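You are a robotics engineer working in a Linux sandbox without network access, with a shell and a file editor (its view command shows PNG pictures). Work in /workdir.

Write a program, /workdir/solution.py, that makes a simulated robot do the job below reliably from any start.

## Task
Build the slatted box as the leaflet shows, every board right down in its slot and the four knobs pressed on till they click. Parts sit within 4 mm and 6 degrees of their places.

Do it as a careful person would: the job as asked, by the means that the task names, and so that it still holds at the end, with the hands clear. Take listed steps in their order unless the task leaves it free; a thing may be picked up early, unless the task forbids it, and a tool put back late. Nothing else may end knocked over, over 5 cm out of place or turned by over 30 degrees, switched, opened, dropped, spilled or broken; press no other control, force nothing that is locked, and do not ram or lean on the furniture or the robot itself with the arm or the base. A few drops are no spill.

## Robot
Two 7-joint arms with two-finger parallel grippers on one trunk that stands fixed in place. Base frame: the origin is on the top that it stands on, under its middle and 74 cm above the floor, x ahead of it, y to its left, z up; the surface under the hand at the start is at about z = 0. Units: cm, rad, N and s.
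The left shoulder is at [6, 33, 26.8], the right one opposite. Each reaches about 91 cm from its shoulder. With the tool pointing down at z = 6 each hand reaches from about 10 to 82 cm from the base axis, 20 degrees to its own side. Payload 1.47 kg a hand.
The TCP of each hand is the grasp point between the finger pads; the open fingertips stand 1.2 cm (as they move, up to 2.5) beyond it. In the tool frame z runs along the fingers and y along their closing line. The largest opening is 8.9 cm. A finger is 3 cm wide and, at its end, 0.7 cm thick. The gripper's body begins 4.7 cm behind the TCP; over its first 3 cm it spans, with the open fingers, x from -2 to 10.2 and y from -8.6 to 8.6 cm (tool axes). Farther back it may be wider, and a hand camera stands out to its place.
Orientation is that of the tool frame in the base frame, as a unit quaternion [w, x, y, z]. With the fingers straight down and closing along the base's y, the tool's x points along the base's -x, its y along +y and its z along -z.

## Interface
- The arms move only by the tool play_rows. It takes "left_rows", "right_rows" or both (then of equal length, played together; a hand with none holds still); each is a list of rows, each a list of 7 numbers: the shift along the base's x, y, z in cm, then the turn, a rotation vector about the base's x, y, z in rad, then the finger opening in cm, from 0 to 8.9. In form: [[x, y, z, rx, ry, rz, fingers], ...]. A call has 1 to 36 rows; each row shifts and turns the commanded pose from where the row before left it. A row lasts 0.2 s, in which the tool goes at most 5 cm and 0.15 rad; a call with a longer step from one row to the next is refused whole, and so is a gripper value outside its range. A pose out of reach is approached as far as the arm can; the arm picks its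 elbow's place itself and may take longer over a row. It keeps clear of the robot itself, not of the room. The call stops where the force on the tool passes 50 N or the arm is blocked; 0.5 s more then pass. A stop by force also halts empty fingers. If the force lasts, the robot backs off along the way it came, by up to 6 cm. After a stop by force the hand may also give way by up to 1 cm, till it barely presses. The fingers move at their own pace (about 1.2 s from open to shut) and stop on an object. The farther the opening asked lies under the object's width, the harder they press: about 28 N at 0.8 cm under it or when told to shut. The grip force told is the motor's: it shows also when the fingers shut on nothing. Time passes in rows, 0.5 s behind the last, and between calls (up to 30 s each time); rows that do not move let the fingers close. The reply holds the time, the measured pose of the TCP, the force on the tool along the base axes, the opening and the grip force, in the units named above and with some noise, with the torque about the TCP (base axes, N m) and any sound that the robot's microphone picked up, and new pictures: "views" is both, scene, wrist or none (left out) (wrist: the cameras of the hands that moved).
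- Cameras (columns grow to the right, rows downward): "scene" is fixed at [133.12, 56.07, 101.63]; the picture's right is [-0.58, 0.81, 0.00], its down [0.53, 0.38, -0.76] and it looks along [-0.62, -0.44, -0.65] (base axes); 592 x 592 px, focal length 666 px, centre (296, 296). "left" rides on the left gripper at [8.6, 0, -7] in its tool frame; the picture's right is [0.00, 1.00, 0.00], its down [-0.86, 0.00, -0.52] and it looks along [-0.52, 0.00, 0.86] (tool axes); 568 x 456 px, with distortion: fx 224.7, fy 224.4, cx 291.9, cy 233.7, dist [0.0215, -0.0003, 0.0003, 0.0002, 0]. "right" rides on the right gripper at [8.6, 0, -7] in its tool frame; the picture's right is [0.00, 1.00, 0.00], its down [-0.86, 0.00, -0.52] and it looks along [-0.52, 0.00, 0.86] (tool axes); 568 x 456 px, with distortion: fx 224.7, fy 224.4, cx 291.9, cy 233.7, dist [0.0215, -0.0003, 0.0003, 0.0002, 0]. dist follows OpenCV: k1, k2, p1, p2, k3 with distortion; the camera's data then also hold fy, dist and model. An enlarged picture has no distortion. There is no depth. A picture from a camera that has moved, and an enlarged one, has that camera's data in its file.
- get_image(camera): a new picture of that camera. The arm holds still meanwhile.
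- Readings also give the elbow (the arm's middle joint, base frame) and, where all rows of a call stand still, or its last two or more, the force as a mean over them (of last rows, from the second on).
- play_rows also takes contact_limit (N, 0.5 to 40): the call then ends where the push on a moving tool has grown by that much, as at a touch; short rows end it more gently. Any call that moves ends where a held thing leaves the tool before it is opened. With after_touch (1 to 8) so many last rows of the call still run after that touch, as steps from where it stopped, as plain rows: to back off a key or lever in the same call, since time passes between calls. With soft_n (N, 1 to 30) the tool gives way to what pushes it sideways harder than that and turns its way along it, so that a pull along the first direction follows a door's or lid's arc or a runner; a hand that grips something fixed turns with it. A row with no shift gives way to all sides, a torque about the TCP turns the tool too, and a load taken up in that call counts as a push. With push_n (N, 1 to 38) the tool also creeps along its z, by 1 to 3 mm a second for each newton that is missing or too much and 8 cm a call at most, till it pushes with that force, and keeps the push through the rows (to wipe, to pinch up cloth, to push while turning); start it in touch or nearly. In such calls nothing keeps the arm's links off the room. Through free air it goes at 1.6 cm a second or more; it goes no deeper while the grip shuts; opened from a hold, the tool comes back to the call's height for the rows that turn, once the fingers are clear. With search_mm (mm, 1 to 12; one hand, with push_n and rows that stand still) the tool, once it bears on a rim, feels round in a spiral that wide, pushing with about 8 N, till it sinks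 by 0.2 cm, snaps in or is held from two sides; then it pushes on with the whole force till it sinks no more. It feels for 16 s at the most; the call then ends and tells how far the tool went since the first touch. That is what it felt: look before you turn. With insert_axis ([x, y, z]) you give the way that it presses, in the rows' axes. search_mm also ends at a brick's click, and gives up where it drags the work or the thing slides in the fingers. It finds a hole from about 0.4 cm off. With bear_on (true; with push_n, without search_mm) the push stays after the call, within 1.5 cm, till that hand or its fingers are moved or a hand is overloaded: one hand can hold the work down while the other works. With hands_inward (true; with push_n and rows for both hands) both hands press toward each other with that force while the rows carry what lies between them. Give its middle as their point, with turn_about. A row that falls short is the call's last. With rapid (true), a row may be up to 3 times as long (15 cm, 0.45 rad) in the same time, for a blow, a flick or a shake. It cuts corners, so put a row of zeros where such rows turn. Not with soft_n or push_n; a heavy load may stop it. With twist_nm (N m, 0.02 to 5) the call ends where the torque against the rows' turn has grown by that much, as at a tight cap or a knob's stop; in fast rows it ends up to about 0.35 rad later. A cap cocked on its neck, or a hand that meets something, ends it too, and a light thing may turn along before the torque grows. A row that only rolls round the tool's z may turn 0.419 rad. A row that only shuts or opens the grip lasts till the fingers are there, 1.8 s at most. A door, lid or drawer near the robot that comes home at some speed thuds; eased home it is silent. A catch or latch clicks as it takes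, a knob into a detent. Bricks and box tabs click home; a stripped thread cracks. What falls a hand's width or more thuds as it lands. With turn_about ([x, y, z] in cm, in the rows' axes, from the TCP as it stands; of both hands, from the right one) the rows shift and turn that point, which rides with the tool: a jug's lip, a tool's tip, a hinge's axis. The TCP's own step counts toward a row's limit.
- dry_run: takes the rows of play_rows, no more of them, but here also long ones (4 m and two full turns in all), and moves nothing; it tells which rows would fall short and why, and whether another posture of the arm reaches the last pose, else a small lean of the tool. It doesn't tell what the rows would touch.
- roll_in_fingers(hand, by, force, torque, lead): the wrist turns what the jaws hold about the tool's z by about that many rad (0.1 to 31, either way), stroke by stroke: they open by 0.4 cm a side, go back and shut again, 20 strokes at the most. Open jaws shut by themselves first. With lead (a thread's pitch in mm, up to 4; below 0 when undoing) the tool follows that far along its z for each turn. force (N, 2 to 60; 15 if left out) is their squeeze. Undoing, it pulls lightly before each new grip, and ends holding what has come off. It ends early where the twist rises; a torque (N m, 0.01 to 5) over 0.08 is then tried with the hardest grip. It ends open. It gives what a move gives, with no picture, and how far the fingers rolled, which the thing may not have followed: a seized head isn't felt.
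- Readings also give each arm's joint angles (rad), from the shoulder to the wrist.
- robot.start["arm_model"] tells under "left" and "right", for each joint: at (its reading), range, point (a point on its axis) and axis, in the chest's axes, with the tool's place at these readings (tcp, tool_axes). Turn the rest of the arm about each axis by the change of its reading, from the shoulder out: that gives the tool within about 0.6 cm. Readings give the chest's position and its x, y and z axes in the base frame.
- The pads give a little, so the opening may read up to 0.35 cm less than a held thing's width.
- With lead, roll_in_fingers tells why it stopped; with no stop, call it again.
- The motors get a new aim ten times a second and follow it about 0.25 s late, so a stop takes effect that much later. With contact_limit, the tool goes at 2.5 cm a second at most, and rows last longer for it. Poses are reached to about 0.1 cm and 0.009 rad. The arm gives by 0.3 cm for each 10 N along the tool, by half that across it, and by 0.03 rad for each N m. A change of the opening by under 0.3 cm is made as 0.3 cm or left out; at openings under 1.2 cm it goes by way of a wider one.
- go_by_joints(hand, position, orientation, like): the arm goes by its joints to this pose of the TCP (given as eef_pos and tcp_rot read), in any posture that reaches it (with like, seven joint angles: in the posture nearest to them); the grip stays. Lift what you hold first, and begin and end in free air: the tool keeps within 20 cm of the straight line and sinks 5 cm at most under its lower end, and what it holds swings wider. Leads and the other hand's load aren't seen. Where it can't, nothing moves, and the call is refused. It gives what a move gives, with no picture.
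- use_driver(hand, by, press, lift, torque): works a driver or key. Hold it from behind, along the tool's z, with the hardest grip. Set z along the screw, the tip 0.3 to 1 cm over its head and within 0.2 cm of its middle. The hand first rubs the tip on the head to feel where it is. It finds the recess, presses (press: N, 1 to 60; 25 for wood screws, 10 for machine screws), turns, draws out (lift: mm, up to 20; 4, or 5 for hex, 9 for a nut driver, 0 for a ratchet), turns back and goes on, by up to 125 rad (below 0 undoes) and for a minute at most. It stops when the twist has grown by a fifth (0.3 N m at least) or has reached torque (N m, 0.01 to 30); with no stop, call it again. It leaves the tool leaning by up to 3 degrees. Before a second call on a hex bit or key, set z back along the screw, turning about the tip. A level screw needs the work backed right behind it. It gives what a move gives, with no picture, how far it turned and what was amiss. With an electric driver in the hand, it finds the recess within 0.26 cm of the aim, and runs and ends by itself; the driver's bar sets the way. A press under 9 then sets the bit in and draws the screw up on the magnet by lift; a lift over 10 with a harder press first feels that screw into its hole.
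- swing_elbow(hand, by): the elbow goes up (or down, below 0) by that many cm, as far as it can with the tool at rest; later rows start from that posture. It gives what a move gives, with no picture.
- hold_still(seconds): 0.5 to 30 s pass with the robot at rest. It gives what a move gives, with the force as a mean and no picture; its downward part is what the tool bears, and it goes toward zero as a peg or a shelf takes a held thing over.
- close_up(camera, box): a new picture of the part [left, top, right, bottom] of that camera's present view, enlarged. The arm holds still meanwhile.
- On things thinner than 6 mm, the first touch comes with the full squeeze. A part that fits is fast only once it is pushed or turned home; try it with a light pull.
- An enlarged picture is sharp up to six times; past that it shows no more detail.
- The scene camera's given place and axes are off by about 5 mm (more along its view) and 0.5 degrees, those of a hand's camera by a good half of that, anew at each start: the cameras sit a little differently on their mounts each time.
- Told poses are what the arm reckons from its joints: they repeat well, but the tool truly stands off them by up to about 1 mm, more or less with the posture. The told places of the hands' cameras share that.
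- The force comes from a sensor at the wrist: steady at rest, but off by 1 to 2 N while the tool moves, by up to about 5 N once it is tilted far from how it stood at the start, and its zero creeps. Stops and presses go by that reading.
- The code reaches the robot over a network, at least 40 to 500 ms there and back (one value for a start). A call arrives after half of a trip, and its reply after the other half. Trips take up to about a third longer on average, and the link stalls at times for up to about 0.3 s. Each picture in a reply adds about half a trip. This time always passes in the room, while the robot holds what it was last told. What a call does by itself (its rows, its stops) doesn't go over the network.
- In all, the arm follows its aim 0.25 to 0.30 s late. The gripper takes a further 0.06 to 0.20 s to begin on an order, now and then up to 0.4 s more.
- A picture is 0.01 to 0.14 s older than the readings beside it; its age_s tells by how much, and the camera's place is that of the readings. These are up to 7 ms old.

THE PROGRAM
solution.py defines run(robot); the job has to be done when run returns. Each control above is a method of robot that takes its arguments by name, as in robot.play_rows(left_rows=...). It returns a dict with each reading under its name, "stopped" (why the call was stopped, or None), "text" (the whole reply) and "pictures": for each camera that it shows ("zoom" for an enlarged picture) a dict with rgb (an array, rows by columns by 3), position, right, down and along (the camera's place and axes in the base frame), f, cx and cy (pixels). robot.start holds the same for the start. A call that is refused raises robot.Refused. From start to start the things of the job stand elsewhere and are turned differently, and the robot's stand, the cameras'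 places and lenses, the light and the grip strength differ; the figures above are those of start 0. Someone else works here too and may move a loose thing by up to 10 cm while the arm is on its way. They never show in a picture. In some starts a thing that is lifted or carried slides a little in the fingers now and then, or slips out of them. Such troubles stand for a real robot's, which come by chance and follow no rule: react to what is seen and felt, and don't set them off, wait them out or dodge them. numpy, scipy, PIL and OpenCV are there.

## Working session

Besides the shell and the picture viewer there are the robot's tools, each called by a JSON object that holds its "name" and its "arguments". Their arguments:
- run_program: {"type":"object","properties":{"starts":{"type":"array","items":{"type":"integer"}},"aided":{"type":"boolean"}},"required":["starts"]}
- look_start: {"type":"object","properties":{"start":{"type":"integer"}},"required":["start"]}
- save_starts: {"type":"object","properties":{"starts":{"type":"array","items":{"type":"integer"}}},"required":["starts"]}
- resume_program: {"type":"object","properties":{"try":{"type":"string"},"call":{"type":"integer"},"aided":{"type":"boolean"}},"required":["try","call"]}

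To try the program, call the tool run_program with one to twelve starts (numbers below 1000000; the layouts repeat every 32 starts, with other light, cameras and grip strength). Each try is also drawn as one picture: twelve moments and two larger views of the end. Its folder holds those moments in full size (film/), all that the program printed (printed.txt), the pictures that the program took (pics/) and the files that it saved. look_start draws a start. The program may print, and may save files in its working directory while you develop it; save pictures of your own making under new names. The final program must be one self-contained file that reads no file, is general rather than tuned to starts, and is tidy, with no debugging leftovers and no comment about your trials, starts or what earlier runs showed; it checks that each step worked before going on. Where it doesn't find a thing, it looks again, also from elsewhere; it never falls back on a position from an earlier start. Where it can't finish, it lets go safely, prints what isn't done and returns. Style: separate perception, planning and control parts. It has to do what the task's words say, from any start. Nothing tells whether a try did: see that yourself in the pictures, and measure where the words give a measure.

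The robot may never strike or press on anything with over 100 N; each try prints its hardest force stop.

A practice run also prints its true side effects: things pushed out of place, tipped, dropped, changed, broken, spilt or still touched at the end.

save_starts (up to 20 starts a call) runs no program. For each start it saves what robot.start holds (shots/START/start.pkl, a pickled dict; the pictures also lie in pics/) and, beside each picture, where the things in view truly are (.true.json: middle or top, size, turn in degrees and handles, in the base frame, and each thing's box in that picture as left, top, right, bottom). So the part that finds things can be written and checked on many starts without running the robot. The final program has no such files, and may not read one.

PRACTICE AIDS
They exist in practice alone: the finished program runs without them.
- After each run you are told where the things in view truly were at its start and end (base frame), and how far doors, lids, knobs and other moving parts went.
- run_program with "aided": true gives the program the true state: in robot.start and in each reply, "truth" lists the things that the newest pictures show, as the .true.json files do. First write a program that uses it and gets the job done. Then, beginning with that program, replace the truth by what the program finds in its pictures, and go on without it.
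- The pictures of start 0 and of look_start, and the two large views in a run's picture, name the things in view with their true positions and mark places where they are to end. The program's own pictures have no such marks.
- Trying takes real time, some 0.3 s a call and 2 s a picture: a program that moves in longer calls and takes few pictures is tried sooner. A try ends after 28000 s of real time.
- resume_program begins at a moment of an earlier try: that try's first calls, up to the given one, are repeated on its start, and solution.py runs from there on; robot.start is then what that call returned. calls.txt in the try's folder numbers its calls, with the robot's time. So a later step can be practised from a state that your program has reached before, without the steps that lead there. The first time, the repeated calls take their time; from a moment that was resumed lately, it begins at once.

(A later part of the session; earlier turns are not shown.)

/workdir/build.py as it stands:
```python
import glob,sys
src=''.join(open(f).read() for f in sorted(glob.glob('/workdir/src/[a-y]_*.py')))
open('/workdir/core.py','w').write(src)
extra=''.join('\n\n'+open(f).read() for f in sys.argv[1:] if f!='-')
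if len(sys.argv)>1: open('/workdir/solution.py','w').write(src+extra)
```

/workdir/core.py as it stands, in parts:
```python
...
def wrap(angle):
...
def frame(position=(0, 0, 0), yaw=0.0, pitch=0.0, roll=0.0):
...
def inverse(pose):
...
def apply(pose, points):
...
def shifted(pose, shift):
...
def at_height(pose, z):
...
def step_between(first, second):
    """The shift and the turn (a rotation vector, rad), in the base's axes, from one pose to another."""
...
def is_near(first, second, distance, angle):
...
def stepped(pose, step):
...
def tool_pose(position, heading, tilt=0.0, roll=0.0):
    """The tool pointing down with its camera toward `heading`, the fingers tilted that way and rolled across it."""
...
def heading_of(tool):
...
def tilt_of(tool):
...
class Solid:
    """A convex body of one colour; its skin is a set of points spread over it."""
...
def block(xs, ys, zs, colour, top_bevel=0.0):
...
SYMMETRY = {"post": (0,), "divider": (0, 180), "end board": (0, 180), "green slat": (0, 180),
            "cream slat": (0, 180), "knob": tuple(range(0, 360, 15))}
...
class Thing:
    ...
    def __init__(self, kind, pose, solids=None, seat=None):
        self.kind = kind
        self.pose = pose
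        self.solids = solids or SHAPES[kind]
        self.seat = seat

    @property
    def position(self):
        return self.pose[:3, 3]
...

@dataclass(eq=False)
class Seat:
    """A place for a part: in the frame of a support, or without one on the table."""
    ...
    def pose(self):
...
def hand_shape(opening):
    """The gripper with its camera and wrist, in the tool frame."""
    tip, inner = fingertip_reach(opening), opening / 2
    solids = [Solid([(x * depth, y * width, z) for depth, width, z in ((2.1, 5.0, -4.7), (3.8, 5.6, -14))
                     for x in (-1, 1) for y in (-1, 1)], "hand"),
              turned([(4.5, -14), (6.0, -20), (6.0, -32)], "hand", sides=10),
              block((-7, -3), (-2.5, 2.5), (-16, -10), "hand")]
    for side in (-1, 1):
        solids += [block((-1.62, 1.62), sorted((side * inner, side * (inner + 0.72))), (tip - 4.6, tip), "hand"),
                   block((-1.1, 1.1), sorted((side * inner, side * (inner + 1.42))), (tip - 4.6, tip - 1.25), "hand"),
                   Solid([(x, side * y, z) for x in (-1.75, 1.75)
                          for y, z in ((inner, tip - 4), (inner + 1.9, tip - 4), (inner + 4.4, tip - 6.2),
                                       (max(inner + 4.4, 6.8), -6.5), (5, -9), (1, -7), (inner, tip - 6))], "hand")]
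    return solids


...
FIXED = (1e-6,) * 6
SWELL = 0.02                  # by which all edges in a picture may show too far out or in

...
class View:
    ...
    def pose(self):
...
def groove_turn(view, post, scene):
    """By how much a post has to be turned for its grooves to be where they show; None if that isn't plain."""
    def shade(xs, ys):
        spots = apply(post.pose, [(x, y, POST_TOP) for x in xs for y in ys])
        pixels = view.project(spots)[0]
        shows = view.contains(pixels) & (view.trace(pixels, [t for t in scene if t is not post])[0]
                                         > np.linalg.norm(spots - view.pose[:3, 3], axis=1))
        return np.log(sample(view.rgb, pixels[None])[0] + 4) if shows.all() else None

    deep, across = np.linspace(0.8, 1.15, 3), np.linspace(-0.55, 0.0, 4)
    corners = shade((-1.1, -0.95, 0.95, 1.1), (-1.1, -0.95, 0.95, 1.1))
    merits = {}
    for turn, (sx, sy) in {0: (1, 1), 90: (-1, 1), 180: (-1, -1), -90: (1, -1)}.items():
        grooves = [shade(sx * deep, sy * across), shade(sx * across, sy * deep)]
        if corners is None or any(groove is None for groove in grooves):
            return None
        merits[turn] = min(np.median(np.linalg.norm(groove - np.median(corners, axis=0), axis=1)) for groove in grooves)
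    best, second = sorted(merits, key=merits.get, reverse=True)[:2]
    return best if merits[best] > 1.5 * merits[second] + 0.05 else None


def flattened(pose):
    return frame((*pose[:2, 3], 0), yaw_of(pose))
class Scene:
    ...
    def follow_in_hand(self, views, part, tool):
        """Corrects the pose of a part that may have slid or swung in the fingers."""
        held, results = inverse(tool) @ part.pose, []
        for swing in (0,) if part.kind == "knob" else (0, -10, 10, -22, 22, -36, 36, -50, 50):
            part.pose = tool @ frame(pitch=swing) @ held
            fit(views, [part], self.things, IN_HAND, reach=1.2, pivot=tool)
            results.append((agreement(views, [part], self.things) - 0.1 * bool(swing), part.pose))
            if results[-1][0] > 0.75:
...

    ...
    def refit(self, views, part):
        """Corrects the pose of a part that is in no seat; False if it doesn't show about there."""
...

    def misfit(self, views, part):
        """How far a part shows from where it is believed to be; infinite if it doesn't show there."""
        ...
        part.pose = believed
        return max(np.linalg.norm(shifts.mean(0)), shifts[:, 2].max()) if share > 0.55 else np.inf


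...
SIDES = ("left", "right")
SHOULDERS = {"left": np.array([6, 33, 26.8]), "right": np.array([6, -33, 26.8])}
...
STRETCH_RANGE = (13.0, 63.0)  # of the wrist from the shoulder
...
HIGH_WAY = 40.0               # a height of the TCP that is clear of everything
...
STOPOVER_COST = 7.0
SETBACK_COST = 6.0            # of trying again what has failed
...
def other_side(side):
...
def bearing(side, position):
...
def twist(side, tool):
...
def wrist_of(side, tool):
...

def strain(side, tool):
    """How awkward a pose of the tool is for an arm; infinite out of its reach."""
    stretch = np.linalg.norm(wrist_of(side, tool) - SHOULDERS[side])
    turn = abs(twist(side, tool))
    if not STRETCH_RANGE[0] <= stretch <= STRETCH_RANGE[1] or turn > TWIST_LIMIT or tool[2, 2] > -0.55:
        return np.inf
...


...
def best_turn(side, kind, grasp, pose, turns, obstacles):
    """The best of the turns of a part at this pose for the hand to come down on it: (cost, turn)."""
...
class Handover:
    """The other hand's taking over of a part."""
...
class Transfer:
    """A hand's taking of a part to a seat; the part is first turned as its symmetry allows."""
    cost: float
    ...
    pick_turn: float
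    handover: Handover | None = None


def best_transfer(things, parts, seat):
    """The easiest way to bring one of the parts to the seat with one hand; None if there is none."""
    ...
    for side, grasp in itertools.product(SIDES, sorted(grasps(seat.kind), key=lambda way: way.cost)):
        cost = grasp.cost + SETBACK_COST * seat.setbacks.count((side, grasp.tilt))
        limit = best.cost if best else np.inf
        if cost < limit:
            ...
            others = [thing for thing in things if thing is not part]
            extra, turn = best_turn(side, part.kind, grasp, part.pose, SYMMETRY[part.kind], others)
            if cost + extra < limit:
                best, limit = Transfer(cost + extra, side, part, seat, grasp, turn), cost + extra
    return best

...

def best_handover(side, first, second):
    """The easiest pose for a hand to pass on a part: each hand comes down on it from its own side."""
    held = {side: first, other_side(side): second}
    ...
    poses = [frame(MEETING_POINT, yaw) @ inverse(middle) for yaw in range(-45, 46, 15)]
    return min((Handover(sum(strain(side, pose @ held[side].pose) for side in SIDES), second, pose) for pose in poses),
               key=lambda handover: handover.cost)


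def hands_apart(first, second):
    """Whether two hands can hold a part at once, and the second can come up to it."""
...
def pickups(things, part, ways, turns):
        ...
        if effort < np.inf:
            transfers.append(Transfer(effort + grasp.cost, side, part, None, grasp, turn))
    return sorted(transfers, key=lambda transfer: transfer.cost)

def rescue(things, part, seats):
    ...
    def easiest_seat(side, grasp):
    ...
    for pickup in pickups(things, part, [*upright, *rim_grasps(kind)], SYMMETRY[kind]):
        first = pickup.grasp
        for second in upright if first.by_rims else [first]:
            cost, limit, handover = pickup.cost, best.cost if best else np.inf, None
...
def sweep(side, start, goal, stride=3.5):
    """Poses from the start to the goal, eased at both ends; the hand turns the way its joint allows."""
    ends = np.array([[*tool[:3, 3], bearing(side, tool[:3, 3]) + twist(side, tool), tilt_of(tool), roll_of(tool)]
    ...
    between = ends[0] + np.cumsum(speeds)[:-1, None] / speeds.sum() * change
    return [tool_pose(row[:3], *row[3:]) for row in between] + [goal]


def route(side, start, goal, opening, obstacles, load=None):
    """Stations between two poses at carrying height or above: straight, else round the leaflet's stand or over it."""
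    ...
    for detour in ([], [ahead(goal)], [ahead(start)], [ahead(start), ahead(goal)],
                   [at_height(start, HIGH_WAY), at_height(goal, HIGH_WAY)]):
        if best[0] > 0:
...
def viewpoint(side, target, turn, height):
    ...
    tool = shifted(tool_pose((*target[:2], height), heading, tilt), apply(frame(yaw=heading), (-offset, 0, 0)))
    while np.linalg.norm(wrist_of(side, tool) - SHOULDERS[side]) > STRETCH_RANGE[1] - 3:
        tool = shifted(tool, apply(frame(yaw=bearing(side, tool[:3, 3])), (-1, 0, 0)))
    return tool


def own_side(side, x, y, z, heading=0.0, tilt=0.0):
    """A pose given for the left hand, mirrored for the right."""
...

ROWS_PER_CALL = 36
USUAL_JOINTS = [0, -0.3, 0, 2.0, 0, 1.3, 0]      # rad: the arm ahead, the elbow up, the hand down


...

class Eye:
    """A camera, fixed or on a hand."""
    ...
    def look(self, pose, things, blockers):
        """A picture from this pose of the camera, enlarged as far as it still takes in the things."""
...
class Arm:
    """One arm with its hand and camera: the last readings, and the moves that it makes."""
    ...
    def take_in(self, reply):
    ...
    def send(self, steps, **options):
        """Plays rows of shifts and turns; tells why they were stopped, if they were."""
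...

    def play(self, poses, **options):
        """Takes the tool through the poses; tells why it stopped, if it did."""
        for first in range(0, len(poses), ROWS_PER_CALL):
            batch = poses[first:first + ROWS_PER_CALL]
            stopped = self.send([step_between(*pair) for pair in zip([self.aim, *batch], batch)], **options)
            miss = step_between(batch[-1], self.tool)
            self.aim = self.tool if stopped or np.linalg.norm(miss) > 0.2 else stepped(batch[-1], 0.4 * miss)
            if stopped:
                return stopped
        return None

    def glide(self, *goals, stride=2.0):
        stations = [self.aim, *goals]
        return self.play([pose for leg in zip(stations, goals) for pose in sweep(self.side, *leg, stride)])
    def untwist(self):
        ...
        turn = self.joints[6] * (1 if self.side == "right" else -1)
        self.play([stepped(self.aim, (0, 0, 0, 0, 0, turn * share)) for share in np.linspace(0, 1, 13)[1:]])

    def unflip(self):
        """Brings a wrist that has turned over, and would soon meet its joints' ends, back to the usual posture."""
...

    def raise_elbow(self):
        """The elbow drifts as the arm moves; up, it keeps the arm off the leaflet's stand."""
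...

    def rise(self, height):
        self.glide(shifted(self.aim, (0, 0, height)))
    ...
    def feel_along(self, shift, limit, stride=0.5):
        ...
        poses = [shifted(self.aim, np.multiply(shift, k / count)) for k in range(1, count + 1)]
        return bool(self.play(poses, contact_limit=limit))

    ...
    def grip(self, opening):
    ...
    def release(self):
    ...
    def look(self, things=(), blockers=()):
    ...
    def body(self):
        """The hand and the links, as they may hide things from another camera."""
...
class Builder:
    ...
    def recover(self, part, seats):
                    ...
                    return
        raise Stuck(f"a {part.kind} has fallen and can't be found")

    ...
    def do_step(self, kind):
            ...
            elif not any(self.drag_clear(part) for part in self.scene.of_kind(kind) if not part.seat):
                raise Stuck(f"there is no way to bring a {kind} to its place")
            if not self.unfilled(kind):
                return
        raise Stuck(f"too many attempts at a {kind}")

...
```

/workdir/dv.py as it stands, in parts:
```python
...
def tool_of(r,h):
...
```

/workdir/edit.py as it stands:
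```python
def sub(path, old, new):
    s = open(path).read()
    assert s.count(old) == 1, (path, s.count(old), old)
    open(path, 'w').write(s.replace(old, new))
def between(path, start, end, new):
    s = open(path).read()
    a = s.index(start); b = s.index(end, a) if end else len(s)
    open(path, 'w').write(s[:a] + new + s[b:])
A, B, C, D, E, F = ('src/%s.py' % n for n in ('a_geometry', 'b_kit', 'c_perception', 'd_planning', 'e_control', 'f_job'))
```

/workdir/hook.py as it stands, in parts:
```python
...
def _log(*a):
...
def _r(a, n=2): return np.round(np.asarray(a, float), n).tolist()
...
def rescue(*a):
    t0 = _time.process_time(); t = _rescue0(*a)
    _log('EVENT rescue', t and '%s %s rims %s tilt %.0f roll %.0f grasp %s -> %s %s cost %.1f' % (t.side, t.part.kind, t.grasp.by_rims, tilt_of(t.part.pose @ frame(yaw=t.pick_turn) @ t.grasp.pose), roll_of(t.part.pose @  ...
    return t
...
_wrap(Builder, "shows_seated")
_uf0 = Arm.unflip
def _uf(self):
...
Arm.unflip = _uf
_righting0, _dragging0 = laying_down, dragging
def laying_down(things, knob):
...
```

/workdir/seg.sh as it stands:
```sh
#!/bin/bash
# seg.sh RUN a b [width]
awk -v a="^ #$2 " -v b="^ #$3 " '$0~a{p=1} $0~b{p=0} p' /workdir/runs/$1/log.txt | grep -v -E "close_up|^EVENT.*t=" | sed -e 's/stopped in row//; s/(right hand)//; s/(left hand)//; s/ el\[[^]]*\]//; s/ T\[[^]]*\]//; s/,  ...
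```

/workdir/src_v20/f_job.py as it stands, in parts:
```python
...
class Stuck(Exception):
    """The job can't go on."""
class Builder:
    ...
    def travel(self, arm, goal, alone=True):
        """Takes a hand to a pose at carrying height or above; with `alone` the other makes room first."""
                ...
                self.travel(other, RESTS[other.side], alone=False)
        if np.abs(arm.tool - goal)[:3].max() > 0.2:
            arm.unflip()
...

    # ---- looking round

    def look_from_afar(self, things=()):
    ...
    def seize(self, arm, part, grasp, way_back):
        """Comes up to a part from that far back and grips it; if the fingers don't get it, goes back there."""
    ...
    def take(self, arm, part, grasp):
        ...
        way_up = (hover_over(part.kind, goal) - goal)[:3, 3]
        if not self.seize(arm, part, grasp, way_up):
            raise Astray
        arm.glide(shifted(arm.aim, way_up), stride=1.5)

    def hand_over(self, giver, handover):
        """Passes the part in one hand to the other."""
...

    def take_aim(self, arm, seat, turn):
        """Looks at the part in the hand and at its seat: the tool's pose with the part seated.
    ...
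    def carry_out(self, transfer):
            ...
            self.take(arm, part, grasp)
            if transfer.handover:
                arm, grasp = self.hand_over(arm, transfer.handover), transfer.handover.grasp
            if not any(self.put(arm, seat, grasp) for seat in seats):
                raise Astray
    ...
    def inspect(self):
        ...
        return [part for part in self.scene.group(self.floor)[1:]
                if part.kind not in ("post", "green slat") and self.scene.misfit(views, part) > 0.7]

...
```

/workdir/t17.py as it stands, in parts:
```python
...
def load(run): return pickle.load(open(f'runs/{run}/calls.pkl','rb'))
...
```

```bash
cd /workdir && grep -n -E "seize|PLAN|rescue|righting" runs/022_start79/log.txt | tail -24 | cut -c1-170; grep -n -E "seize|righting" runs/022_start78/log.txt | head -8 | cut -c1-170; ./seg.sh 022_start87 155 180 230
```

```text
615:PLAN right knob [29.2, -21.8, -0.0] -> [42.5, -14.5, 11.3] tilt 0 grasp [0.0, 0.0, 2.7] cost 0.1
653:EVENT righting right lean 151 grasp tilt -38 world tilt 20 -> [37.0, -24.0, 2.0] lean 93 cost 33.1
698:EVENT righting right lean 115 grasp tilt -38 world tilt 20 -> [37.0, -24.0, 2.0] lean 57 cost 20.0
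742:PLAN right knob [36.6, -23.9, 0.0] -> [42.5, -14.5, 11.3] tilt 0 grasp [0.0, 0.0, 2.7] cost 0.0
751:EVENT #494 seize ['', 'knob', '', ''] -> False
776:PLAN right knob [41.6, -19.5, 0.0] -> [42.5, -14.5, 11.3] tilt 0 grasp [0.0, 0.0, 2.7] cost 1.0
784:EVENT #518 seize ['', 'knob', '', ''] -> False
807:PLAN right knob [41.7, -19.5, 0.0] -> [42.5, -14.5, 11.3] tilt 0 grasp [0.0, 0.0, 2.7] cost 1.0
815:EVENT #540 seize ['', 'knob', '', ''] -> False
840:PLAN right knob [41.7, -19.5, 0.0] -> [42.5, -14.5, 11.3] tilt 0 grasp [0.0, 0.0, 2.7] cost 1.0
848:EVENT #564 seize ['', 'knob', '', ''] -> False
872:PLAN right knob [41.6, -19.5, 0.0] -> [42.5, -14.5, 11.3] tilt 0 grasp [0.0, 0.0, 2.7] cost 1.0
880:EVENT #587 seize ['', 'knob', '', ''] -> False
904:PLAN right knob [41.7, -19.5, 0.0] -> [42.5, -14.5, 11.3] tilt 0 grasp [0.0, 0.0, 2.7] cost 1.0
912:EVENT #610 seize ['', 'knob', '', ''] -> False
936:PLAN right knob [41.7, -19.5, 0.0] -> [42.5, -14.5, 11.3] tilt 0 grasp [0.0, 0.0, 2.7] cost 1.0
944:EVENT #633 seize ['', 'knob', '', ''] -> False
968:PLAN right knob [41.6, -19.5, 0.0] -> [42.5, -14.5, 11.3] tilt 0 grasp [0.0, 0.0, 2.7] cost 0.9
976:EVENT #656 seize ['', 'knob', '', ''] -> False
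999:PLAN right knob [41.7, -19.5, 0.0] -> [42.5, -14.5, 11.3] tilt 0 grasp [0.0, 0.0, 2.7] cost 0.9
1007:EVENT #678 seize ['', 'knob', '', ''] -> False
1032:PLAN right knob [41.6, -19.5, 0.0] -> [42.5, -14.5, 11.3] tilt 0 grasp [0.0, 0.0, 2.7] cost 1.0
1040:EVENT #702 seize ['', 'knob', '', ''] -> False
1064:PLAN right knob [41.7, -19.5, 0.0] -> [42.5, -14.5, 11.3] tilt 0 grasp [0.0, 0.0, 2.7] cost 0.9
262:EVENT righting left lean 90 grasp tilt 20 world tilt 9 -> [34.0, 28.0, 0.0] lean 90 cost 5.0
275:EVENT #167 seize ['', 'end board', '', ''] -> False
295:EVENT righting left lean 92 grasp tilt 20 world tilt 10 -> [34.0, 28.0, 0.0] lean 90 cost 5.0
307:EVENT #191 seize ['', 'end board', '', ''] -> False
327:EVENT righting left lean 93 grasp tilt 20 world tilt 12 -> [34.0, 28.0, 0.0] lean 90 cost 5.3
336:EVENT #212 seize ['', 'end board', '', ''] -> False
356:EVENT righting left lean 94 grasp tilt 20 world tilt -168 -> [34.0, 28.0, 0.0] lean 90 cost 5.6
364:EVENT #232 seize ['', 'end board', '', ''] -> False
 #155 r 11x[-0.01,-0.07,-5.5] g7.2 {'cl': 6} -> [48.37,21.46,4.11] F[1.0,0.7,1.5] op 7.19/0 
 #156 r 7x[0.0,0.0,-0.9] g7.2 {'cl': 3} -> [48.36,21.43,3.16] F[0.7,0.6,2.0] op 7.19/0 
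 #157 r 1x[0.0,0.0,0.0] g0.0  -> [48.33,21.46,3.17] F[0.6,0.6,1.7] op 5.61/28 
 #158 r 16x[0.03,0.26,20.48] g0.0  -> [48.35,21.68,23.72] F[1.1,0.2,1.3] op 5.61/27 
 #159 r 14x[1.16,-12.7,1.44] g0.0  -> [48.68,17.17,24.13] F[0.2,0.9,1.3] op 5.61/28 right hand out of reach,approached as far as the arm can: row 6 (row 6: the arm is stretched; short by 0.8 cm and 0.105 rad)
 #160 r 21x[1.91,-19.86,2.32] g0.0  -> [48.63,17.08,24.19] F[0.5,0.9,1.5] op 5.61/27 right hand out of reach,approached as far as the arm can: row 1 (row 1: the arm is stretched; short by 0.4 cm and 0.052 rad)
 #161 l 15x[3.83,-24.18,-3.45] g2.3  -> [38.96,35.49,30.29] F[6.3,29.4,7.9] op 2.28/0 left hand out of reach,approached as far as the arm can: row 10 (row 10: the arm would meet the other arm; short by 0.3 cm and 0.017 rad)
 #162 l 20x[4.63,-33.86,-5.17] g2.3  -> [38.92,35.36,30.26] F[6.4,27.4,7.0] op 2.28/0 left hand out of reach,approached as far as the arm can: row 1 (row 1: the arm would meet the other arm; short by 0.9 cm and 0.07 rad)
 #163 r 1x[0.0,0.0,0.0] g0.0  -> [50.05,18.16,24.42] F[-6.6,-27.5,-6.0] op 5.61/28 
   fit end board(1) mv [-0.36,-0.82,-0.08] rot [0.82,-0.21,0.25] met 52/58=0.90 at [52.67,19.68,22.78] 146.8 ERR [-0.08,-0.0,-0.05] yaw 0.8 tilt 84/83.4
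 #167 l 10x[-2.92,14.64,1.74] g2.3  -> [35.59,48.63,31.43] F[-0.3,-0.6,0.1] op 2.28/0 
 #168 l 1x[0.0,0.0,0.0] g0.0 {'hand': 'left','by': 30} -> [35.59,48.61,31.44] F[-0.2,-0.6,0.2] op 2.28/0 left hand out of reach,approached as far as the arm can: row 1
 #169 r 12x[-3.02,2.92,0.04] g0.0  -> [48.55,17.01,24.17] F[0.3,0.7,1.5] op 5.61/27 right hand out of reach,approached as far as the arm can: row 1 (row 1: the arm is stretched; short by 0.2 cm and 0.052 rad)
 #170 r 22x[-4.55,6.99,0.33] g0.0  -> [48.47,17.04,24.07] F[0.0,0.4,1.0] op 5.61/27 right hand out of reach,approached as far as the arm can: row 1 (row 1: the arm is stretched; short by 0.2 cm and 0.052 rad)
 #171 r 36x[0.0,0.0,-17.64] g0.0 {'cl': 4} -> [48.52,17.02,10.93] F[0.2,0.8,2.5] op 5.61/28  29 : TOUCH
 #172 r 1x[0.0,0.0,0.0] g7.2  -> [48.52,17.02,10.92] F[0.3,0.6,1.7] op 7.19/0 
 #173 r 9x[0.0,0.0,13.57] g7.2  -> [48.33,17.02,24.43] F[-0.3,1.0,1.3] op 7.19/0 
 #174 l 3x[0.41,1.39,0.56] g2.3  -> [35.96,49.98,31.95] F[-0.2,-0.6,0.1] op 2.28/0 
 #175 l 1x[0.0,0.0,0.0] g0.0 {'hand': 'left','by': 30} -> [35.96,49.98,32.01] F[-0.1,-0.6,0.0] op 2.28/0 left hand out of reach,approached as far as the arm can: row 1
 #176 r 12x[-6.16,-33.51,3.78] g7.2  -> [42.32,-16.55,28.26] F[-0.4,0.1,0.1] op 7.19/0 
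 #177 r 12x[-6.23,-33.49,3.77] g7.2  -> [36.03,-50.05,32.02] F[-0.1,-0.3,0.1] op 7.19/0 
 #178 r 1x[0.0,0.0,0.0] g0.0 {'hand': 'right','by': 30} -> [36.06,-49.96,32.0] F[0.0,-0.5,0.0] op 7.19/0 right hand out of reach,approached as far as the arm can: row 1
```

```bash
cd /workdir && ./seg.sh 022_start79 488 496 200; ./seg.sh 022_start79 512 519 200;  ./seg.sh 022_start78 186 192 200; cat dv.py | head -40
```

```text
 #488 r 13x[0.06,-2.43,-6.97] g4.5  -> [36.63,-23.8,18.02] F[0.1,0.3,0.0] op 4.55/0 
   fit knob(1) mv [0.03,-0.02,-0.01] rot [0.0,0.0,-0.0] met 10/10=1.00 at [36.6,-23.88,-0.01] 16.5 ERR [0.11,-0.01,-0.06] yaw 0.0 tilt 0/0.0
 #490 r 10x[0.01,-0.04,-9.83] g4.5  -> [36.59,-23.9,8.18] F[-0.1,0.3,0.3] op 4.55/0 
 #491 r 12x[0.0,0.0,-5.5] g4.5 {'cl': 6} -> [36.66,-23.86,2.67] F[0.1,0.2,-0.1] op 4.55/0 
 #492 r 1x[0.0,0.0,0.0] g0.0  -> [36.61,-23.87,2.63] F[-0.2,0.1,0.3] op 0.00/21 
 #493 r 1x[0.0,0.0,0.0] g4.5  -> [36.61,-23.87,2.63] F[-0.4,0.5,0.2] op 4.44/0 
 #494 r 10x[-0.01,-0.01,15.35] g4.5  -> [36.6,-23.85,18.06] F[-0.4,0.3,0.2] op 4.44/0 
EVENT #494 seize ['','knob','',''] -> False
 #495 r 6x[0.0,0.0,6.48] g4.5  -> [36.6,-23.87,24.56] F[-0.4,0.1,0.0] op 4.44/0 
   ranked [(1.0,[41.6,-19.5,1.0],[-0.0,0.0,1.0]),(1.0,[41.6,-19.5,1.0],[-0.0,-0.0,1.0]),(0.84,[41.6,-19.8,0.7],[-0.1,-1.0,0.2]),(0.82,[41.7,-19.8,0.8],[0.4,-0.7,0.6])]
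   ranked [(1.0,[41.6,-19.5,1.0],[-0.0,-0.0,1.0]),(0.78,[41.6,-19.5,0.3],[-0.0,0.1,-1.0]),(0.77,[41.6,-19.5,0.2],[-0.1,0.0,-1.0]),(0.79,[41.9,-19.7,0.6],[0.8,-0.6,-0.2])]
EVENT #512 find_fallen knob -> True [41.6,-19.5,1.2] lean 0  ERR [0.04,-0.01,-0.05] yaw 0.0 tilt 0/0.0 4s
PLAN right knob [41.6,-19.5,0.0] -> [42.5,-14.5,11.3] tilt 0 grasp [0.0,0.0,2.7] cost 1.0
 #513 r 14x[0.11,-1.23,-3.51] g4.5  -> [41.5,-18.28,21.48] F[-0.2,0.2,0.3] op 4.44/0 
 #514 r 14x[0.12,-1.23,-3.5] g4.5  -> [41.61,-19.41,17.95] F[-0.2,0.5,0.3] op 4.44/0 
   fit knob(1) mv [0.08,-0.03,-0.01] rot [-0.0,0.0,-0.8] met 10/10=1.00 at [41.64,-19.59,-0.01] -78.0 ERR [0.1,0.02,-0.06] yaw 0.0 tilt 0/0.0
 #516 r 10x[0.01,-0.12,-9.81] g4.5  -> [41.67,-19.5,8.2] F[-0.1,0.0,0.3] op 4.44/0 
 #517 r 12x[0.0,0.0,-5.5] g4.5 {'cl': 6} -> [41.74,-19.44,3.85] F[-0.6,0.0,0.9] op 4.44/0  12 : TOUCH
 #518 r 10x[-0.1,-0.15,14.15] g4.5  -> [41.55,-19.69,18.03] F[-0.2,0.2,0.0] op 4.44/0 
EVENT #518 seize ['','knob','',''] -> False
 #186 l 12x[-0.2,-0.13,-5.49] g7.2 {'cl': 6} -> [60.0,24.25,4.06] F[0.3,-0.4,-0.1] op 7.25/0 
 #187 l 7x[0.0,0.0,-0.9] g7.2 {'cl': 3} -> [60.08,24.29,3.93] F[-0.2,-0.6,1.0] op 7.25/0  4 : TOUCH
 #188 l 3x[0.0,0.0,0.35] g7.2  -> [60.04,24.29,4.37] F[0.3,-0.2,0.1] op 7.25/0 
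 #189 l 1x[0.0,0.0,0.0] g0.0  -> [60.08,24.28,4.52] F[0.1,0.0,4.2] op 0.00/22 
 #190 l 1x[0.0,0.0,0.0] g7.2  -> [60.1,24.24,4.48] F[0.2,-0.7,0.1] op 7.13/0 
 #191 l 13x[0.67,0.49,20.0] g7.2  -> [60.72,24.74,24.4] F[0.2,-0.6,0.3] op 7.13/0 
EVENT #191 seize ['','end board','',''] -> False
from core import *
import core, pickle, time
import stats
def undist(c):
    c=dict(c)
    if 'dist' in c:
        K=np.array([[c['f'],0,c['cx']-.5],[0,c['fy'],c['cy']-.5],[0,0,1]]); K2=K.copy(); K2[1,1]=c['f']
        c['rgb']=cv2.undistort(c['rgb'],K,np.array(c['dist']),None,K2)
    return c
def tool_of(r,h):
    T=np.eye(4); q=r[h+'_tcp_rot']; T[:3,:3]=Rotation.from_quat([*q[1:],q[0]]).as_matrix(); T[:3,3]=r[h+'_eef_pos']; return T
def hand_of(r,h): return Thing('hand',tool_of(r,h),hand_shape(r[h+'_opening']))
def draw(view,things,scene,scale=1,reach=0.12):
    im=cv2.resize(view.rgb[:,:,::-1].astype(np.uint8),None,fx=scale,fy=scale,interpolation=cv2.INTER_CUBIC)
    for t in things:
        for e in outline(view,t,scene):
            tg,ok=find_edge(view,e,reach); px=view.project(e.points)[0]
            for a,o in zip(px,ok):
                cv2.circle(im,tuple(int(v) for v in np.round((a+.5)*scale-.5)),1 if scale>1 else 0,(255,0,0) if o else (0,0,255),-1)
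    return im
def rack(kind):
    R={'post holder':[('post',(x,y,1.0)) for x in(-3.1,3.1) for y in(-3.1,3.1)],
       'board holder':[('end board',(0,-4.3,.8)),('divider',(0,0,.8)),('end board',(0,4.3,.8))],
       'slat holder':[('cream slat',(0,6.3,.5)),('green slat',(0,2.1,.5)),('cream slat',(0,-2.1,.5)),('green slat',(0,-6.3,.5))]}.get(kind,[])
    return [Thing(kind,frame())]+[Thing(k,frame(p)) for k,p in R]
```

```bash
cd /workdir && cat > t35.py <<'E'
from dv import *
import sys
for run,calls in (('022_start79',[517,539,563,586,609,632]),('022_start78',[187,208,228,163])):
    start,C=pickle.load(open('runs/%s/calls.pkl'%run,'rb'))
    for n in calls:
        name,kw,rep=C[n-1]
        side='left' if 'left_rows' in kw else 'right'
        if side+'_eef_pos' not in rep: print(n,name); continue
        T=tool_of(rep,side)
        tr=[c[2]['truth'] for c in C[:n] if c[2].get('truth') and c[1].get('camera')=='scene'][-1]
        print(run,n,rep['stopped'] and 'stop',T[:3,3].round(2),rep[side+'_torque'])
        for q in tr:
            if q['name'] in('corner post',):
                top=np.array(q['centre'])+(0,0,5.75)
                l=apply(inverse(T),top)
                if np.linalg.norm(l)<16: print('    pin top in tool',l.round(2),'yaw',round(wrap(q['yaw']-heading_of(T))))
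E
python t35.py
```

```text
022_start79 517 stop [ 41.74 -19.44   3.85] [0.01, -0.07, 0.0]
    pin top in tool [-4.82 -1.83 -8.26] yaw 98
022_start79 539 stop [ 41.73 -19.54   3.86] [0.03, -0.04, 0.0]
    pin top in tool [-4.87 -1.81 -8.28] yaw 99
022_start79 563 stop [ 41.7  -19.61   3.85] [0.03, -0.07, 0.01]
    pin top in tool [-4.98 -1.87 -8.26] yaw 99
022_start79 586 stop [ 41.7  -19.51   3.88] [0.06, -0.02, 0.0]
    pin top in tool [-4.85 -1.83 -8.26] yaw 99
022_start79 609 stop [ 41.71 -19.49   3.9 ] [0.09, -0.05, 0.01]
    pin top in tool [-4.84 -1.75 -8.24] yaw 100
022_start79 632 stop [ 41.71 -19.53   3.88] [0.05, -0.07, 0.01]
    pin top in tool [-4.85 -1.87 -8.25] yaw 99
022_start78 187 stop [60.08 24.29  3.93] [0.05, -0.06, -0.03]
    pin top in tool [-5.57  1.92 -9.31] yaw 73
208 close_up
228 close_up
022_start78 163 stop [60.15 24.03  3.97] [-0.1, -0.06, -0.02]
    pin top in tool [-5.31  1.93 -9.25] yaw 71
```

```bash
cd /workdir && cat > t36.py <<'E'
from dv import *
start,C=pickle.load(open('runs/022_start87/calls.pkl','rb'))
T=tool_of(C[157][2],'right'); rows=np.array(C[158][1]['right_rows'])
for r in rows:
    T=stepped(T,r[:6]); print(round(np.linalg.norm(wrist_of('right',T)-SHOULDERS['right']),1),end=' ')
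print(); T=tool_of(C[158][2],'right'); print(np.linalg.norm(wrist_of('right',T)-SHOULDERS['right']))
E
python t36.py; grep -h "out of reach" runs/0{19,20,21,22}*/log.txt | grep -v "'by': 30" | grep "^EVENT" | sed -e 's/.*hand out of reach//' | cut -c1-140 | head -30; grep -l "out of reach.*short" runs/0{19,20,21,22}*/log.txt
```

```text
58.4 60.0 61.6 63.3 64.8 66.2 67.5 68.5 69.4 70.0 70.4 70.5 70.2 70.0 
64.83882585048434
, approached as far as the arm can: row 11 (row 11: joint 1, 6 at its end (1 is at the shoulder); short by 1.2 cm and 0.087 rad
, approached as far as the arm can: row 5 (row 5: joint 1, 6 at its end (1 is at the shoulder); short by 0.8 cm and 0.0 rad)
, approached as far as the arm can: row 10 (row 10: joint 6, 7 at its end (1 is at the shoulder); short by 0.1 cm and 0.052 rad
, approached as far as the arm can: row 11 (row 11: joint 6, 7 at its end (1 is at the shoulder); short by 0.1 cm and 0.105 rad
, approached as far as the arm can: row 9 (row 9: joint 6 at its end (1 is at the shoulder); short by 2.2 cm and 0.105 rad)
, approached as far as the arm can: row 5 (row 5: joint 5, 6 at its end (1 is at the shoulder); short by 1.2 cm and 0.0 rad)
, approached as far as the arm can: row 10 (row 10: joint 6, 7 at its end (1 is at the shoulder); short by 0.1 cm and 0.07 rad)
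, approached as far as the arm can: row 10 (row 10: joint 6, 7 at its end (1 is at the shoulder); short by 0.1 cm and 0.087 rad
, approached as far as the arm can: row 2 (row 2: joint 6, 7 at its end (1 is at the shoulder); short by 3.2 cm and 0.052 rad)
, approached as far as the arm can: row 2 (row 2: joint 6, 7 at its end (1 is at the shoulder); short by 2.0 cm and 0.035 rad)
, approached as far as the arm can: row 4 (row 4: joint 6, 7 at its end (1 is at the shoulder); short by 2.0 cm and 0.035 rad)
, approached as far as the arm can: row 4 (row 4: joint 6, 7 at its end (1 is at the shoulder); short by 1.1 cm and 0.017 rad)
, approached as far as the arm can: row 10 (row 10: joint 6 at its end (1 is at the shoulder); short by 0.7 cm and 0.07 rad)
, approached as far as the arm can: row 4 (row 4: joint 6, 7 at its end (1 is at the shoulder); short by 0.3 cm and 0.122 rad)
, approached as far as the arm can: row 1 (row 1: joint 6, 7 at its end (1 is at the shoulder); short by 0.3 cm and 0.035 rad)
, approached as far as the arm can: row 1 (row 1: joint 6, 7 at its end (1 is at the shoulder); short by 0.3 cm and 0.035 rad)
, approached as far as the arm can: row 2 (row 2: joint 6, 7 at its end (1 is at the shoulder); short by 1.0 cm and 0.052 rad)
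, approached as far as the arm can: row 3 (row 3: joint 6, 7 at its end (1 is at the shoulder); short by 1.1 cm and 0.0 rad)
, approached as far as the arm can: row 5 (row 5: joint 6 at its end (1 is at the shoulder); short by 0.3 cm and 0.052 rad)
, approached as far as the arm can: row 3 (row 3: joint 6, 7 at its end (1 is at the shoulder); short by 0.2 cm and 0.105 rad)
, approached as far as the arm can: row 2 (row 2: joint 6, 7 at its end (1 is at the shoulder); short by 0.6 cm and 0.07 rad)
, approached as far as the arm can: row 2 (row 2: joint 6, 7 at its end (1 is at the shoulder); short by 0.6 cm and 0.07 rad)
, approached as far as the arm can: row 2 (row 2: joint 6, 7 at its end (1 is at the shoulder); short by 1.0 cm and 0.052 rad)
, approached as far as the arm can: row 3 (row 3: joint 6, 7 at its end (1 is at the shoulder); short by 1.2 cm and 0.0 rad)
, approached as far as the arm can: row 5 (row 5: the arm is stretched; short by 0.3 cm and 0.087 rad)
, approached as far as the arm can: row 3 (row 3: joint 6, 7 at its end (1 is at the shoulder); short by 0.2 cm and 0.105 rad)
, approached as far as the arm can: row 2 (row 2: joint 6, 7 at its end (1 is at the shoulder); short by 0.6 cm and 0.07 rad)
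, approached as far as the arm can: row 2 (row 2: joint 6, 7 at its end (1 is at the shoulder); short by 0.6 cm and 0.07 rad)
, approached as far as the arm can: row 2 (row 2: joint 6, 7 at its end (1 is at the shoulder); short by 0.7 cm and 0.035 rad)
, approached as far as the arm can: row 3 (row 3: joint 6, 7 at its end (1 is at the shoulder); short by 1.2 cm and 0.0 rad)
runs/021_start14/log.txt
runs/021_start2/log.txt
runs/021_start5/log.txt
runs/021_start8/log.txt
runs/022_start87/log.txt
```

```bash
cd /workdir && cat > e4.py <<'E'
from edit import *
# hand model and setbacks
sub(B, '''              block((-7, -3), (-2.5, 2.5), (-16, -10), "hand")]''',
 '''              Solid([(x, y, z) for x, z in ((-2, -7.4), (-5, -7.9), (-7, -9.5), (-7, -16), (-2, -16))
                     for y in (-2.8, 2.8)], "hand")]''')
sub(B, '''        self.seat = seat

''', '''        self.seat = seat
        self.setbacks = []        # the hands and tilts with which it couldn't be gripped

''')
sub(D, '''            extra, turn = best_turn(side, part.kind, grasp, part.pose, SYMMETRY[part.kind], others)
''', '''            extra, turn = best_turn(side, part.kind, grasp, part.pose, SYMMETRY[part.kind], others)
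            extra += setback_cost(part, side, grasp)
''')
sub(D, '''        cost = grasp.cost + SETBACK_COST * seat.setbacks.count((side, grasp.tilt))
''', '''        cost = grasp.cost + setback_cost(seat, side, grasp)
''')
sub(D, '''def best_transfer(things, parts, seat):''', '''def setback_cost(part_or_seat, side, grasp):
    return SETBACK_COST * part_or_seat.setbacks.count((side, grasp.tilt))


def best_transfer(things, parts, seat):''')
sub(D, '''            transfers.append(Transfer(effort + grasp.cost, side, part, None, grasp, turn))
''', '''            cost = effort + grasp.cost + setback_cost(part, side, grasp)
            transfers.append(Transfer(cost, side, part, None, grasp, turn))
''')
sub(F, '''        if not self.seize(arm, part, grasp, way_up):
            raise Astray
''', '''        if not self.seize(arm, part, grasp, way_up):
            part.setbacks.append((arm.side, grasp.tilt))
            raise Astray
''')
# reach
sub(D, '''def strain(side, tool):
    """How awkward a pose of the tool is for an arm; infinite out of its reach."""
    stretch = np.linalg.norm(wrist_of(side, tool) - SHOULDERS[side])
    turn = abs(twist(side, tool))
''', '''def stretch_of(side, tool):
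    return np.linalg.norm(wrist_of(side, tool) - SHOULDERS[side])


def drawn_in(side, tool, stretch):
    """The pose, shifted level toward the shoulder as far as it needs to stretch the arm no more than this."""
    inward = apply(frame(yaw=bearing(side, wrist_of(side, tool))), (-0.25, 0, 0))
    while stretch_of(side, shifted(tool, inward)) < stretch_of(side, tool) > stretch:
        tool = shifted(tool, inward)
    return tool


def strain(side, tool):
    """How awkward a pose of the tool is for an arm; infinite out of its reach."""
    stretch, turn = stretch_of(side, tool), abs(twist(side, tool))
''')
sub(D, '''    """Poses from the start to the goal, eased at both ends; the hand turns the way its joint allows."""''',
 '''    """Poses in reach from the start to the goal, eased at both ends; the hand turns the way its joint allows."""''')
sub(D, '''    return [tool_pose(row[:3], *row[3:]) for row in between] + [goal]
''', '''    stretch = max(STRETCH_RANGE[1], stretch_of(side, start), stretch_of(side, goal)) + 0.2
    return [drawn_in(side, tool_pose(row[:3], *row[3:]), stretch) for row in between] + [goal]
''')
sub(D, '''                   [at_height(start, HIGH_WAY), at_height(goal, HIGH_WAY)]):''',
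 '''                   [aloft(side, start), aloft(side, goal)]):''')
sub(D, '''def route(side, start''', '''def aloft(side, tool):
    return drawn_in(side, at_height(tool, HIGH_WAY), STRETCH_RANGE[1] - 1)


def route(side, start''')
sub(D, '''    while np.linalg.norm(wrist_of(side, tool) - SHOULDERS[side]) > STRETCH_RANGE[1] - 3:
        tool = shifted(tool, apply(frame(yaw=bearing(side, tool[:3, 3])), (-1, 0, 0)))
    return tool
''', '''    return drawn_in(side, tool, STRETCH_RANGE[1] - 3)
''')
between(E, '    def play(self, poses', '    def glide(', '''    def play(self, poses, **options):
        """Takes the tool through the poses; False if it is stopped or falls short."""
        poses = [pose for leg in zip([self.aim, *poses], poses) for pose in in_rows(*leg)]
        for first in range(0, len(poses), ROWS_PER_CALL):
            batch = poses[first:first + ROWS_PER_CALL]
            stopped = self.send([step_between(*pair) for pair in zip([self.aim, *batch], batch)], **options)
            miss = step_between(batch[-1], self.tool)
            self.aim = self.tool if stopped or np.linalg.norm(miss) > 0.2 else stepped(batch[-1], 0.4 * miss)
            if stopped or not is_near(self.tool, batch[-1], 2.0, 8):
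                return False
        return True

''')
sub(E, '''class Eye:''', '''def in_rows(start, goal):
    """The poses that lead to the goal in steps that fit in a row."""
    step = step_between(start, goal)
    count = 1 + int(max(np.linalg.norm(step[:3]) / ROW_SHIFT, np.linalg.norm(step[3:]) / ROW_TURN))
    return [stepped(start, step * k / count) for k in range(1, count + 1)]


class Eye:''')
sub(E, '''ROWS_PER_CALL = 36
''', '''ROWS_PER_CALL = 36
ROW_SHIFT, ROW_TURN = 4.8, 0.146                 # cm and rad: the most that a row is given
''')
sub(E, '''        return bool(self.play(poses, contact_limit=limit))''', '''        return not self.play(poses, contact_limit=limit)''')
between(E, '    def unflip(self):', '    def raise_elbow(', '''    def is_flipped(self):
        """Whether the wrist has turned over, so that it would soon meet its joints' ends."""
        return abs(self.joints[4]) > 2.0

    def regain_posture(self):
        """Lifts the hand clear of everything, and brings the arm to its usual posture."""
        self.glide(aloft(self.side, self.aim))
        goal = own_side(self.side, 48, 33, HIGH_WAY + 4)
        orientation = np.roll(Rotation.from_matrix(goal[:3, :3]).as_quat(), 1)
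        with suppress(self.robot.Refused):
            self.take_in(self.robot.go_by_joints(hand=self.side, position=goal[:3, 3].tolist(),
                                                 orientation=orientation.tolist(), like=USUAL_JOINTS))
        self.aim = self.tool

''')
sub(E, '''    def rise(self, height):''', '''    def follow(self, stations):
        """Goes fast along a route; False if it doesn't get to the end."""
        for station in stations:
            if not self.glide(station, stride=3.5):
                return False
            self.raise_elbow()
        return True

    def rise(self, height):''')
between(F, '        if np.abs(arm.tool - goal)[:3].max() > 0.2:', '    # ---- looking round', '''        if np.abs(arm.tool - goal)[:3].max() < 0.2:
            return
        for attempt in range(3):
            if attempt or arm.is_flipped():
                arm.regain_posture()
            if arm.follow(route(arm.side, arm.aim, goal, round(arm.opening, 1), self.scene.things, arm.load)):
                return
        raise Stuck(f"the {arm.side} arm can't get to {goal[:3, 3].round()}")

''')
# hand over
between(F, '    def hand_over(', '    def take_aim(', '''    def hand_over(self, giver, grasp):
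        """Passes the part in one hand to the other, which takes it with this grasp."""
        (part, first_grasp), taker = giver.load, self.arms[other_side(giver.side)]
        taker.asked_opening = grasp.opening
        for _ in range(3):
            held = giver.load[1]
            cost, meeting = best_meeting(giver.side, held, grasp)
            if cost == np.inf or not hands_apart(held, grasp):
                break
            self.travel(giver, meeting @ held.pose)
            self.travel(taker, part.pose @ grasp.pose @ frame((0, 0, -10)), alone=False)
            giver.grip(0)
            views = [taker.look([part], giver.body()), giver.look([part], taker.body()), self.look_from_afar([part])]
            self.scene.follow_in_hand(views, part, giver.tool)
            if not self.scene.refit(views, part):
                break
            giver.load = (part, replace(held, pose=inverse(part.pose) @ giver.tool))
            if is_near(giver.load[1].pose, held.pose, 2, 15) and self.seize(taker, part, grasp, -9 * taker.aim[:3, 2]):
                giver.release()
                giver.glide(giver.aim @ frame((0, 0, -8)))
                return taker
        part.setbacks.append((giver.side, first_grasp.tilt))
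        raise Astray

''')
sub(F, '''            if transfer.handover:
                arm, grasp = self.hand_over(arm, transfer.handover), transfer.handover.grasp
''', '''            if transfer.second_grasp:
                arm, grasp = self.hand_over(arm, transfer.second_grasp), transfer.second_grasp
''')
between(D, '@dataclass\nclass Handover:', '@dataclass\nclass Transfer:', '')
sub(D, '''    handover: Handover | None = None
''', '''    second_grasp: Grasp | None = None     # with which the other hand takes the part over on the way
''')
sub(D, '''def best_handover(side, first, second):
    """The easiest pose for a hand to pass on a part: each hand comes down on it from its own side."""''',
'''def best_meeting(side, first, second):
    """Where a hand best passes on a part, each hand coming down on it from its own side: (cost, pose of the part)."""''')
sub(D, '''    return min((Handover(sum(strain(side, pose @ held[side].pose) for side in SIDES), second, pose) for pose in poses),
               key=lambda handover: handover.cost)
''', '''    return min(((sum(strain(side, pose @ held[side].pose) for side in SIDES), pose) for pose in poses),
               key=lambda meeting: meeting[0])
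''')
between(D, '''        first = pickup.grasp
        for second in upright''', '''    return best


def laying_down''', '''        first, passed_on = pickup.grasp, pickup.grasp.by_rims
        for second in upright if passed_on else [first]:
            cost = pickup.cost + passed_on * (STOPOVER_COST + second.cost)
            limit = best.cost if best else np.inf
            if passed_on and cost < limit:
                cost += best_meeting(pickup.side, first, second)[0]
            if cost < limit and (not passed_on or hands_apart(first, second)):
                extra, seat = easiest_seat(other_side(pickup.side) if passed_on else pickup.side, second)
                if cost + extra < limit:
                    best = replace(pickup, cost=cost + extra, seat=seat, second_grasp=second if passed_on else None)
''')
sub(C, '''for swing in (0,) if part.kind == "knob" else (0, -10, 10, -22, 22, -36, 36, -50, 50):''',
       '''for swing in (0,) if part.kind == "knob" else SWINGS:''')
sub(C, '''SWELL = 0.02 ''', '''SWINGS = (0, -10, 10, -22, 22, -36, 36, -50, 50, -65, 65, -80, 80)    # of a part about the line of the fingers
SWELL = 0.02 ''')
sub(C, '''    def misfit(self, views, part):''', '''    def misfit(self, views, part, least_share=0.55):''')
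sub(C, '''if share > 0.55 else np.inf''', '''if share > least_share else np.inf''')
sub(F, '''self.scene.misfit(views, part) > 0.7]''', '''self.scene.misfit(views, part, 0.4) > 0.7]''')
sub('hook.py', '''t.handover and (_r(t.handover.grasp.pose[:3, 3], 1), round(tilt_of(t.handover.grasp.pose)))''', '''t.second_grasp and (_r(t.second_grasp.pose[:3, 3], 1), round(tilt_of(t.second_grasp.pose)))''')
between('hook.py', '_uf0 = Arm.unflip', '_righting0,', '''_uf0 = Arm.regain_posture
def _uf(self):
    _log("EVENT regain", self.joints); _uf0(self); _log("EVENT regained", self.joints)
Arm.regain_posture = _uf
''')
E
python e4.py && python build.py && grep -n "\.play(\|\.glide(" src/f_job.py | grep -E "if |= |return" ; (time python tplan.py 0 3 14 15) 2>&1 | head -6
```

```text
 0 | l20* r20 l20* r10 l20 l0 | l20 | r30 l10 | r10 r0 | r10 r0 | r10 r10 r0 r0 40s
 3 | r30 l20 l0 l0 | l10 | r20 l0 | r10 r0 | r10 r0 | l10 r10 r0 r-30(11) 67s
14 | l20 l0 l0 l0 | l0 | l10 l0 | r30 r20 | r20 r20 | l10 l0 r0 r0 23s
15 | l20 l10 l0 l0 | l0 | l10 l0 | r0 r0 | r0 r0 | r0 r0 r0 r0 35s

real	2m46.163s
```

```bash
cd /workdir && cat > e5.py <<'E'
from edit import *
sub(D, '''    while stretch_of(side, shifted(tool, inward)) < stretch_of(side, tool) > stretch:
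        tool = shifted(tool, inward)
    return tool
''', '''    for _ in range(200):
        if stretch_of(side, tool) <= stretch:
            break
        tool = shifted(tool, inward)
    return tool
''')
sub(E, '''        self.play([stepped(self.aim, (0, 0, 0, 0, 0, turn * share)) for share in np.linspace(0, 1, 13)[1:]])''',
'''        self.play([stepped(self.aim, (0, 0, 0, 0, 0, turn * share)) for share in (0.5, 1)])''')
sub(F, 'f"a {part.kind} has fallen and can\'t be found"', 'f"the {part.kind} that has fallen can\'t be found"')
sub(F, 'f"there is no way to bring a {kind} to its place"', 'f"there is no way to bring the next {kind} to its place"')
sub(F, 'f"too many attempts at a {kind}"', 'f"too many attempts at the next {kind}"')
E
python e5.py; python build.py; awk 'length>120{print FILENAME":"FNR": "$0}' src/*.py; python -m pyflakes core.py 2>&1 | head; python - <<'E'
import ast,re
s=open('/workdir/core.py').read(); t=ast.parse(s)
names=[n.name for n in ast.walk(t) if isinstance(n,(ast.FunctionDef,ast.ClassDef))]
for n in t.body:
    if isinstance(n,ast.Assign):
        for g in n.targets: names+=[x.id for x in ast.walk(g) if isinstance(x,ast.Name)]
    if isinstance(n,(ast.Import,ast.ImportFrom)): names+=[a.asname or a.name for a in n.names]
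print([n for n in names if len(re.findall(r'\b'+n+r'\b',s))<2])
E
```

```text
src/b_kit.py:58:     sheet = Solid([(x, y, z) for x, z in ((0, 0), (-15.3, 26.6), (-16.0, 26.2), (-0.8, 0)) for y in (-21.3, 21.3)], "plain")
src/c_perception.py:225:                 weights = 2 * pixel / (0.025 ** 2 + (0.3 * pixel) ** 2) / (1 + (miss / (span / 3 + pixel / 2)) ** 2) ** 2
src/d_planning.py:371:     """How to drag a fallen part into the open with the shut fingertips: (side, tool on it, shift); None if it can't be."""
src/f_job.py:230:         """Lowers the tool till the push grows by the limit, slowly near the rim and the bottom: by how much it is short."""
python3.13: No module named pyflakes
['run']
```

```bash
cd /workdir && cat > e6.py <<'E'
from edit import *
sub(B, '''    sheet = Solid([(x, y, z) for x, z in ((0, 0), (-15.3, 26.6), (-16.0, 26.2), (-0.8, 0)) for y in (-21.3, 21.3)], "plain")
    return [sheet, block(''', '''    section = ((0, 0), (-15.3, 26.6), (-16.0, 26.2), (-0.8, 0))
    return [Solid([(x, y, z) for x, z in section for y in (-21.3, 21.3)], "plain"),
            block(''')
sub(C, '''                weights = 2 * pixel / (0.025 ** 2 + (0.3 * pixel) ** 2) / (1 + (miss / (span / 3 + pixel / 2)) ** 2) ** 2
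''', '''                weights = 2 * pixel / (0.025 ** 2 + (0.3 * pixel) ** 2)
                weights /= (1 + (miss / (span / 3 + pixel / 2)) ** 2) ** 2
''')
sub(D, '''"""How to drag a fallen part into the open with the shut fingertips: (side, tool on it, shift); None if it can't be."""''',
 '''"""How the shut fingertips can drag a fallen part into the open: (side, tool on it, shift), or None."""''')
sub(F, '''"""Lowers the tool till the push grows by the limit, slowly near the rim and the bottom: by how much it is short."""''',
 '''"""Lowers the tool, slowly near the rim and the bottom, till the push grows by the limit: the height left."""''')
E
python e6.py; python build.py - ; awk 'length>120{print FILENAME":"FNR": "$0}' solution.py; python -c "import solution"; grep -n -i -E "truth|open\(|pickle|trial|start [0-9]" solution.py; rm -rf src_v21; cp -r src src_v21; cp solution.py sol_v21.py; wc solution.py
```

```text
 2025 11775 97161 solution.py
```

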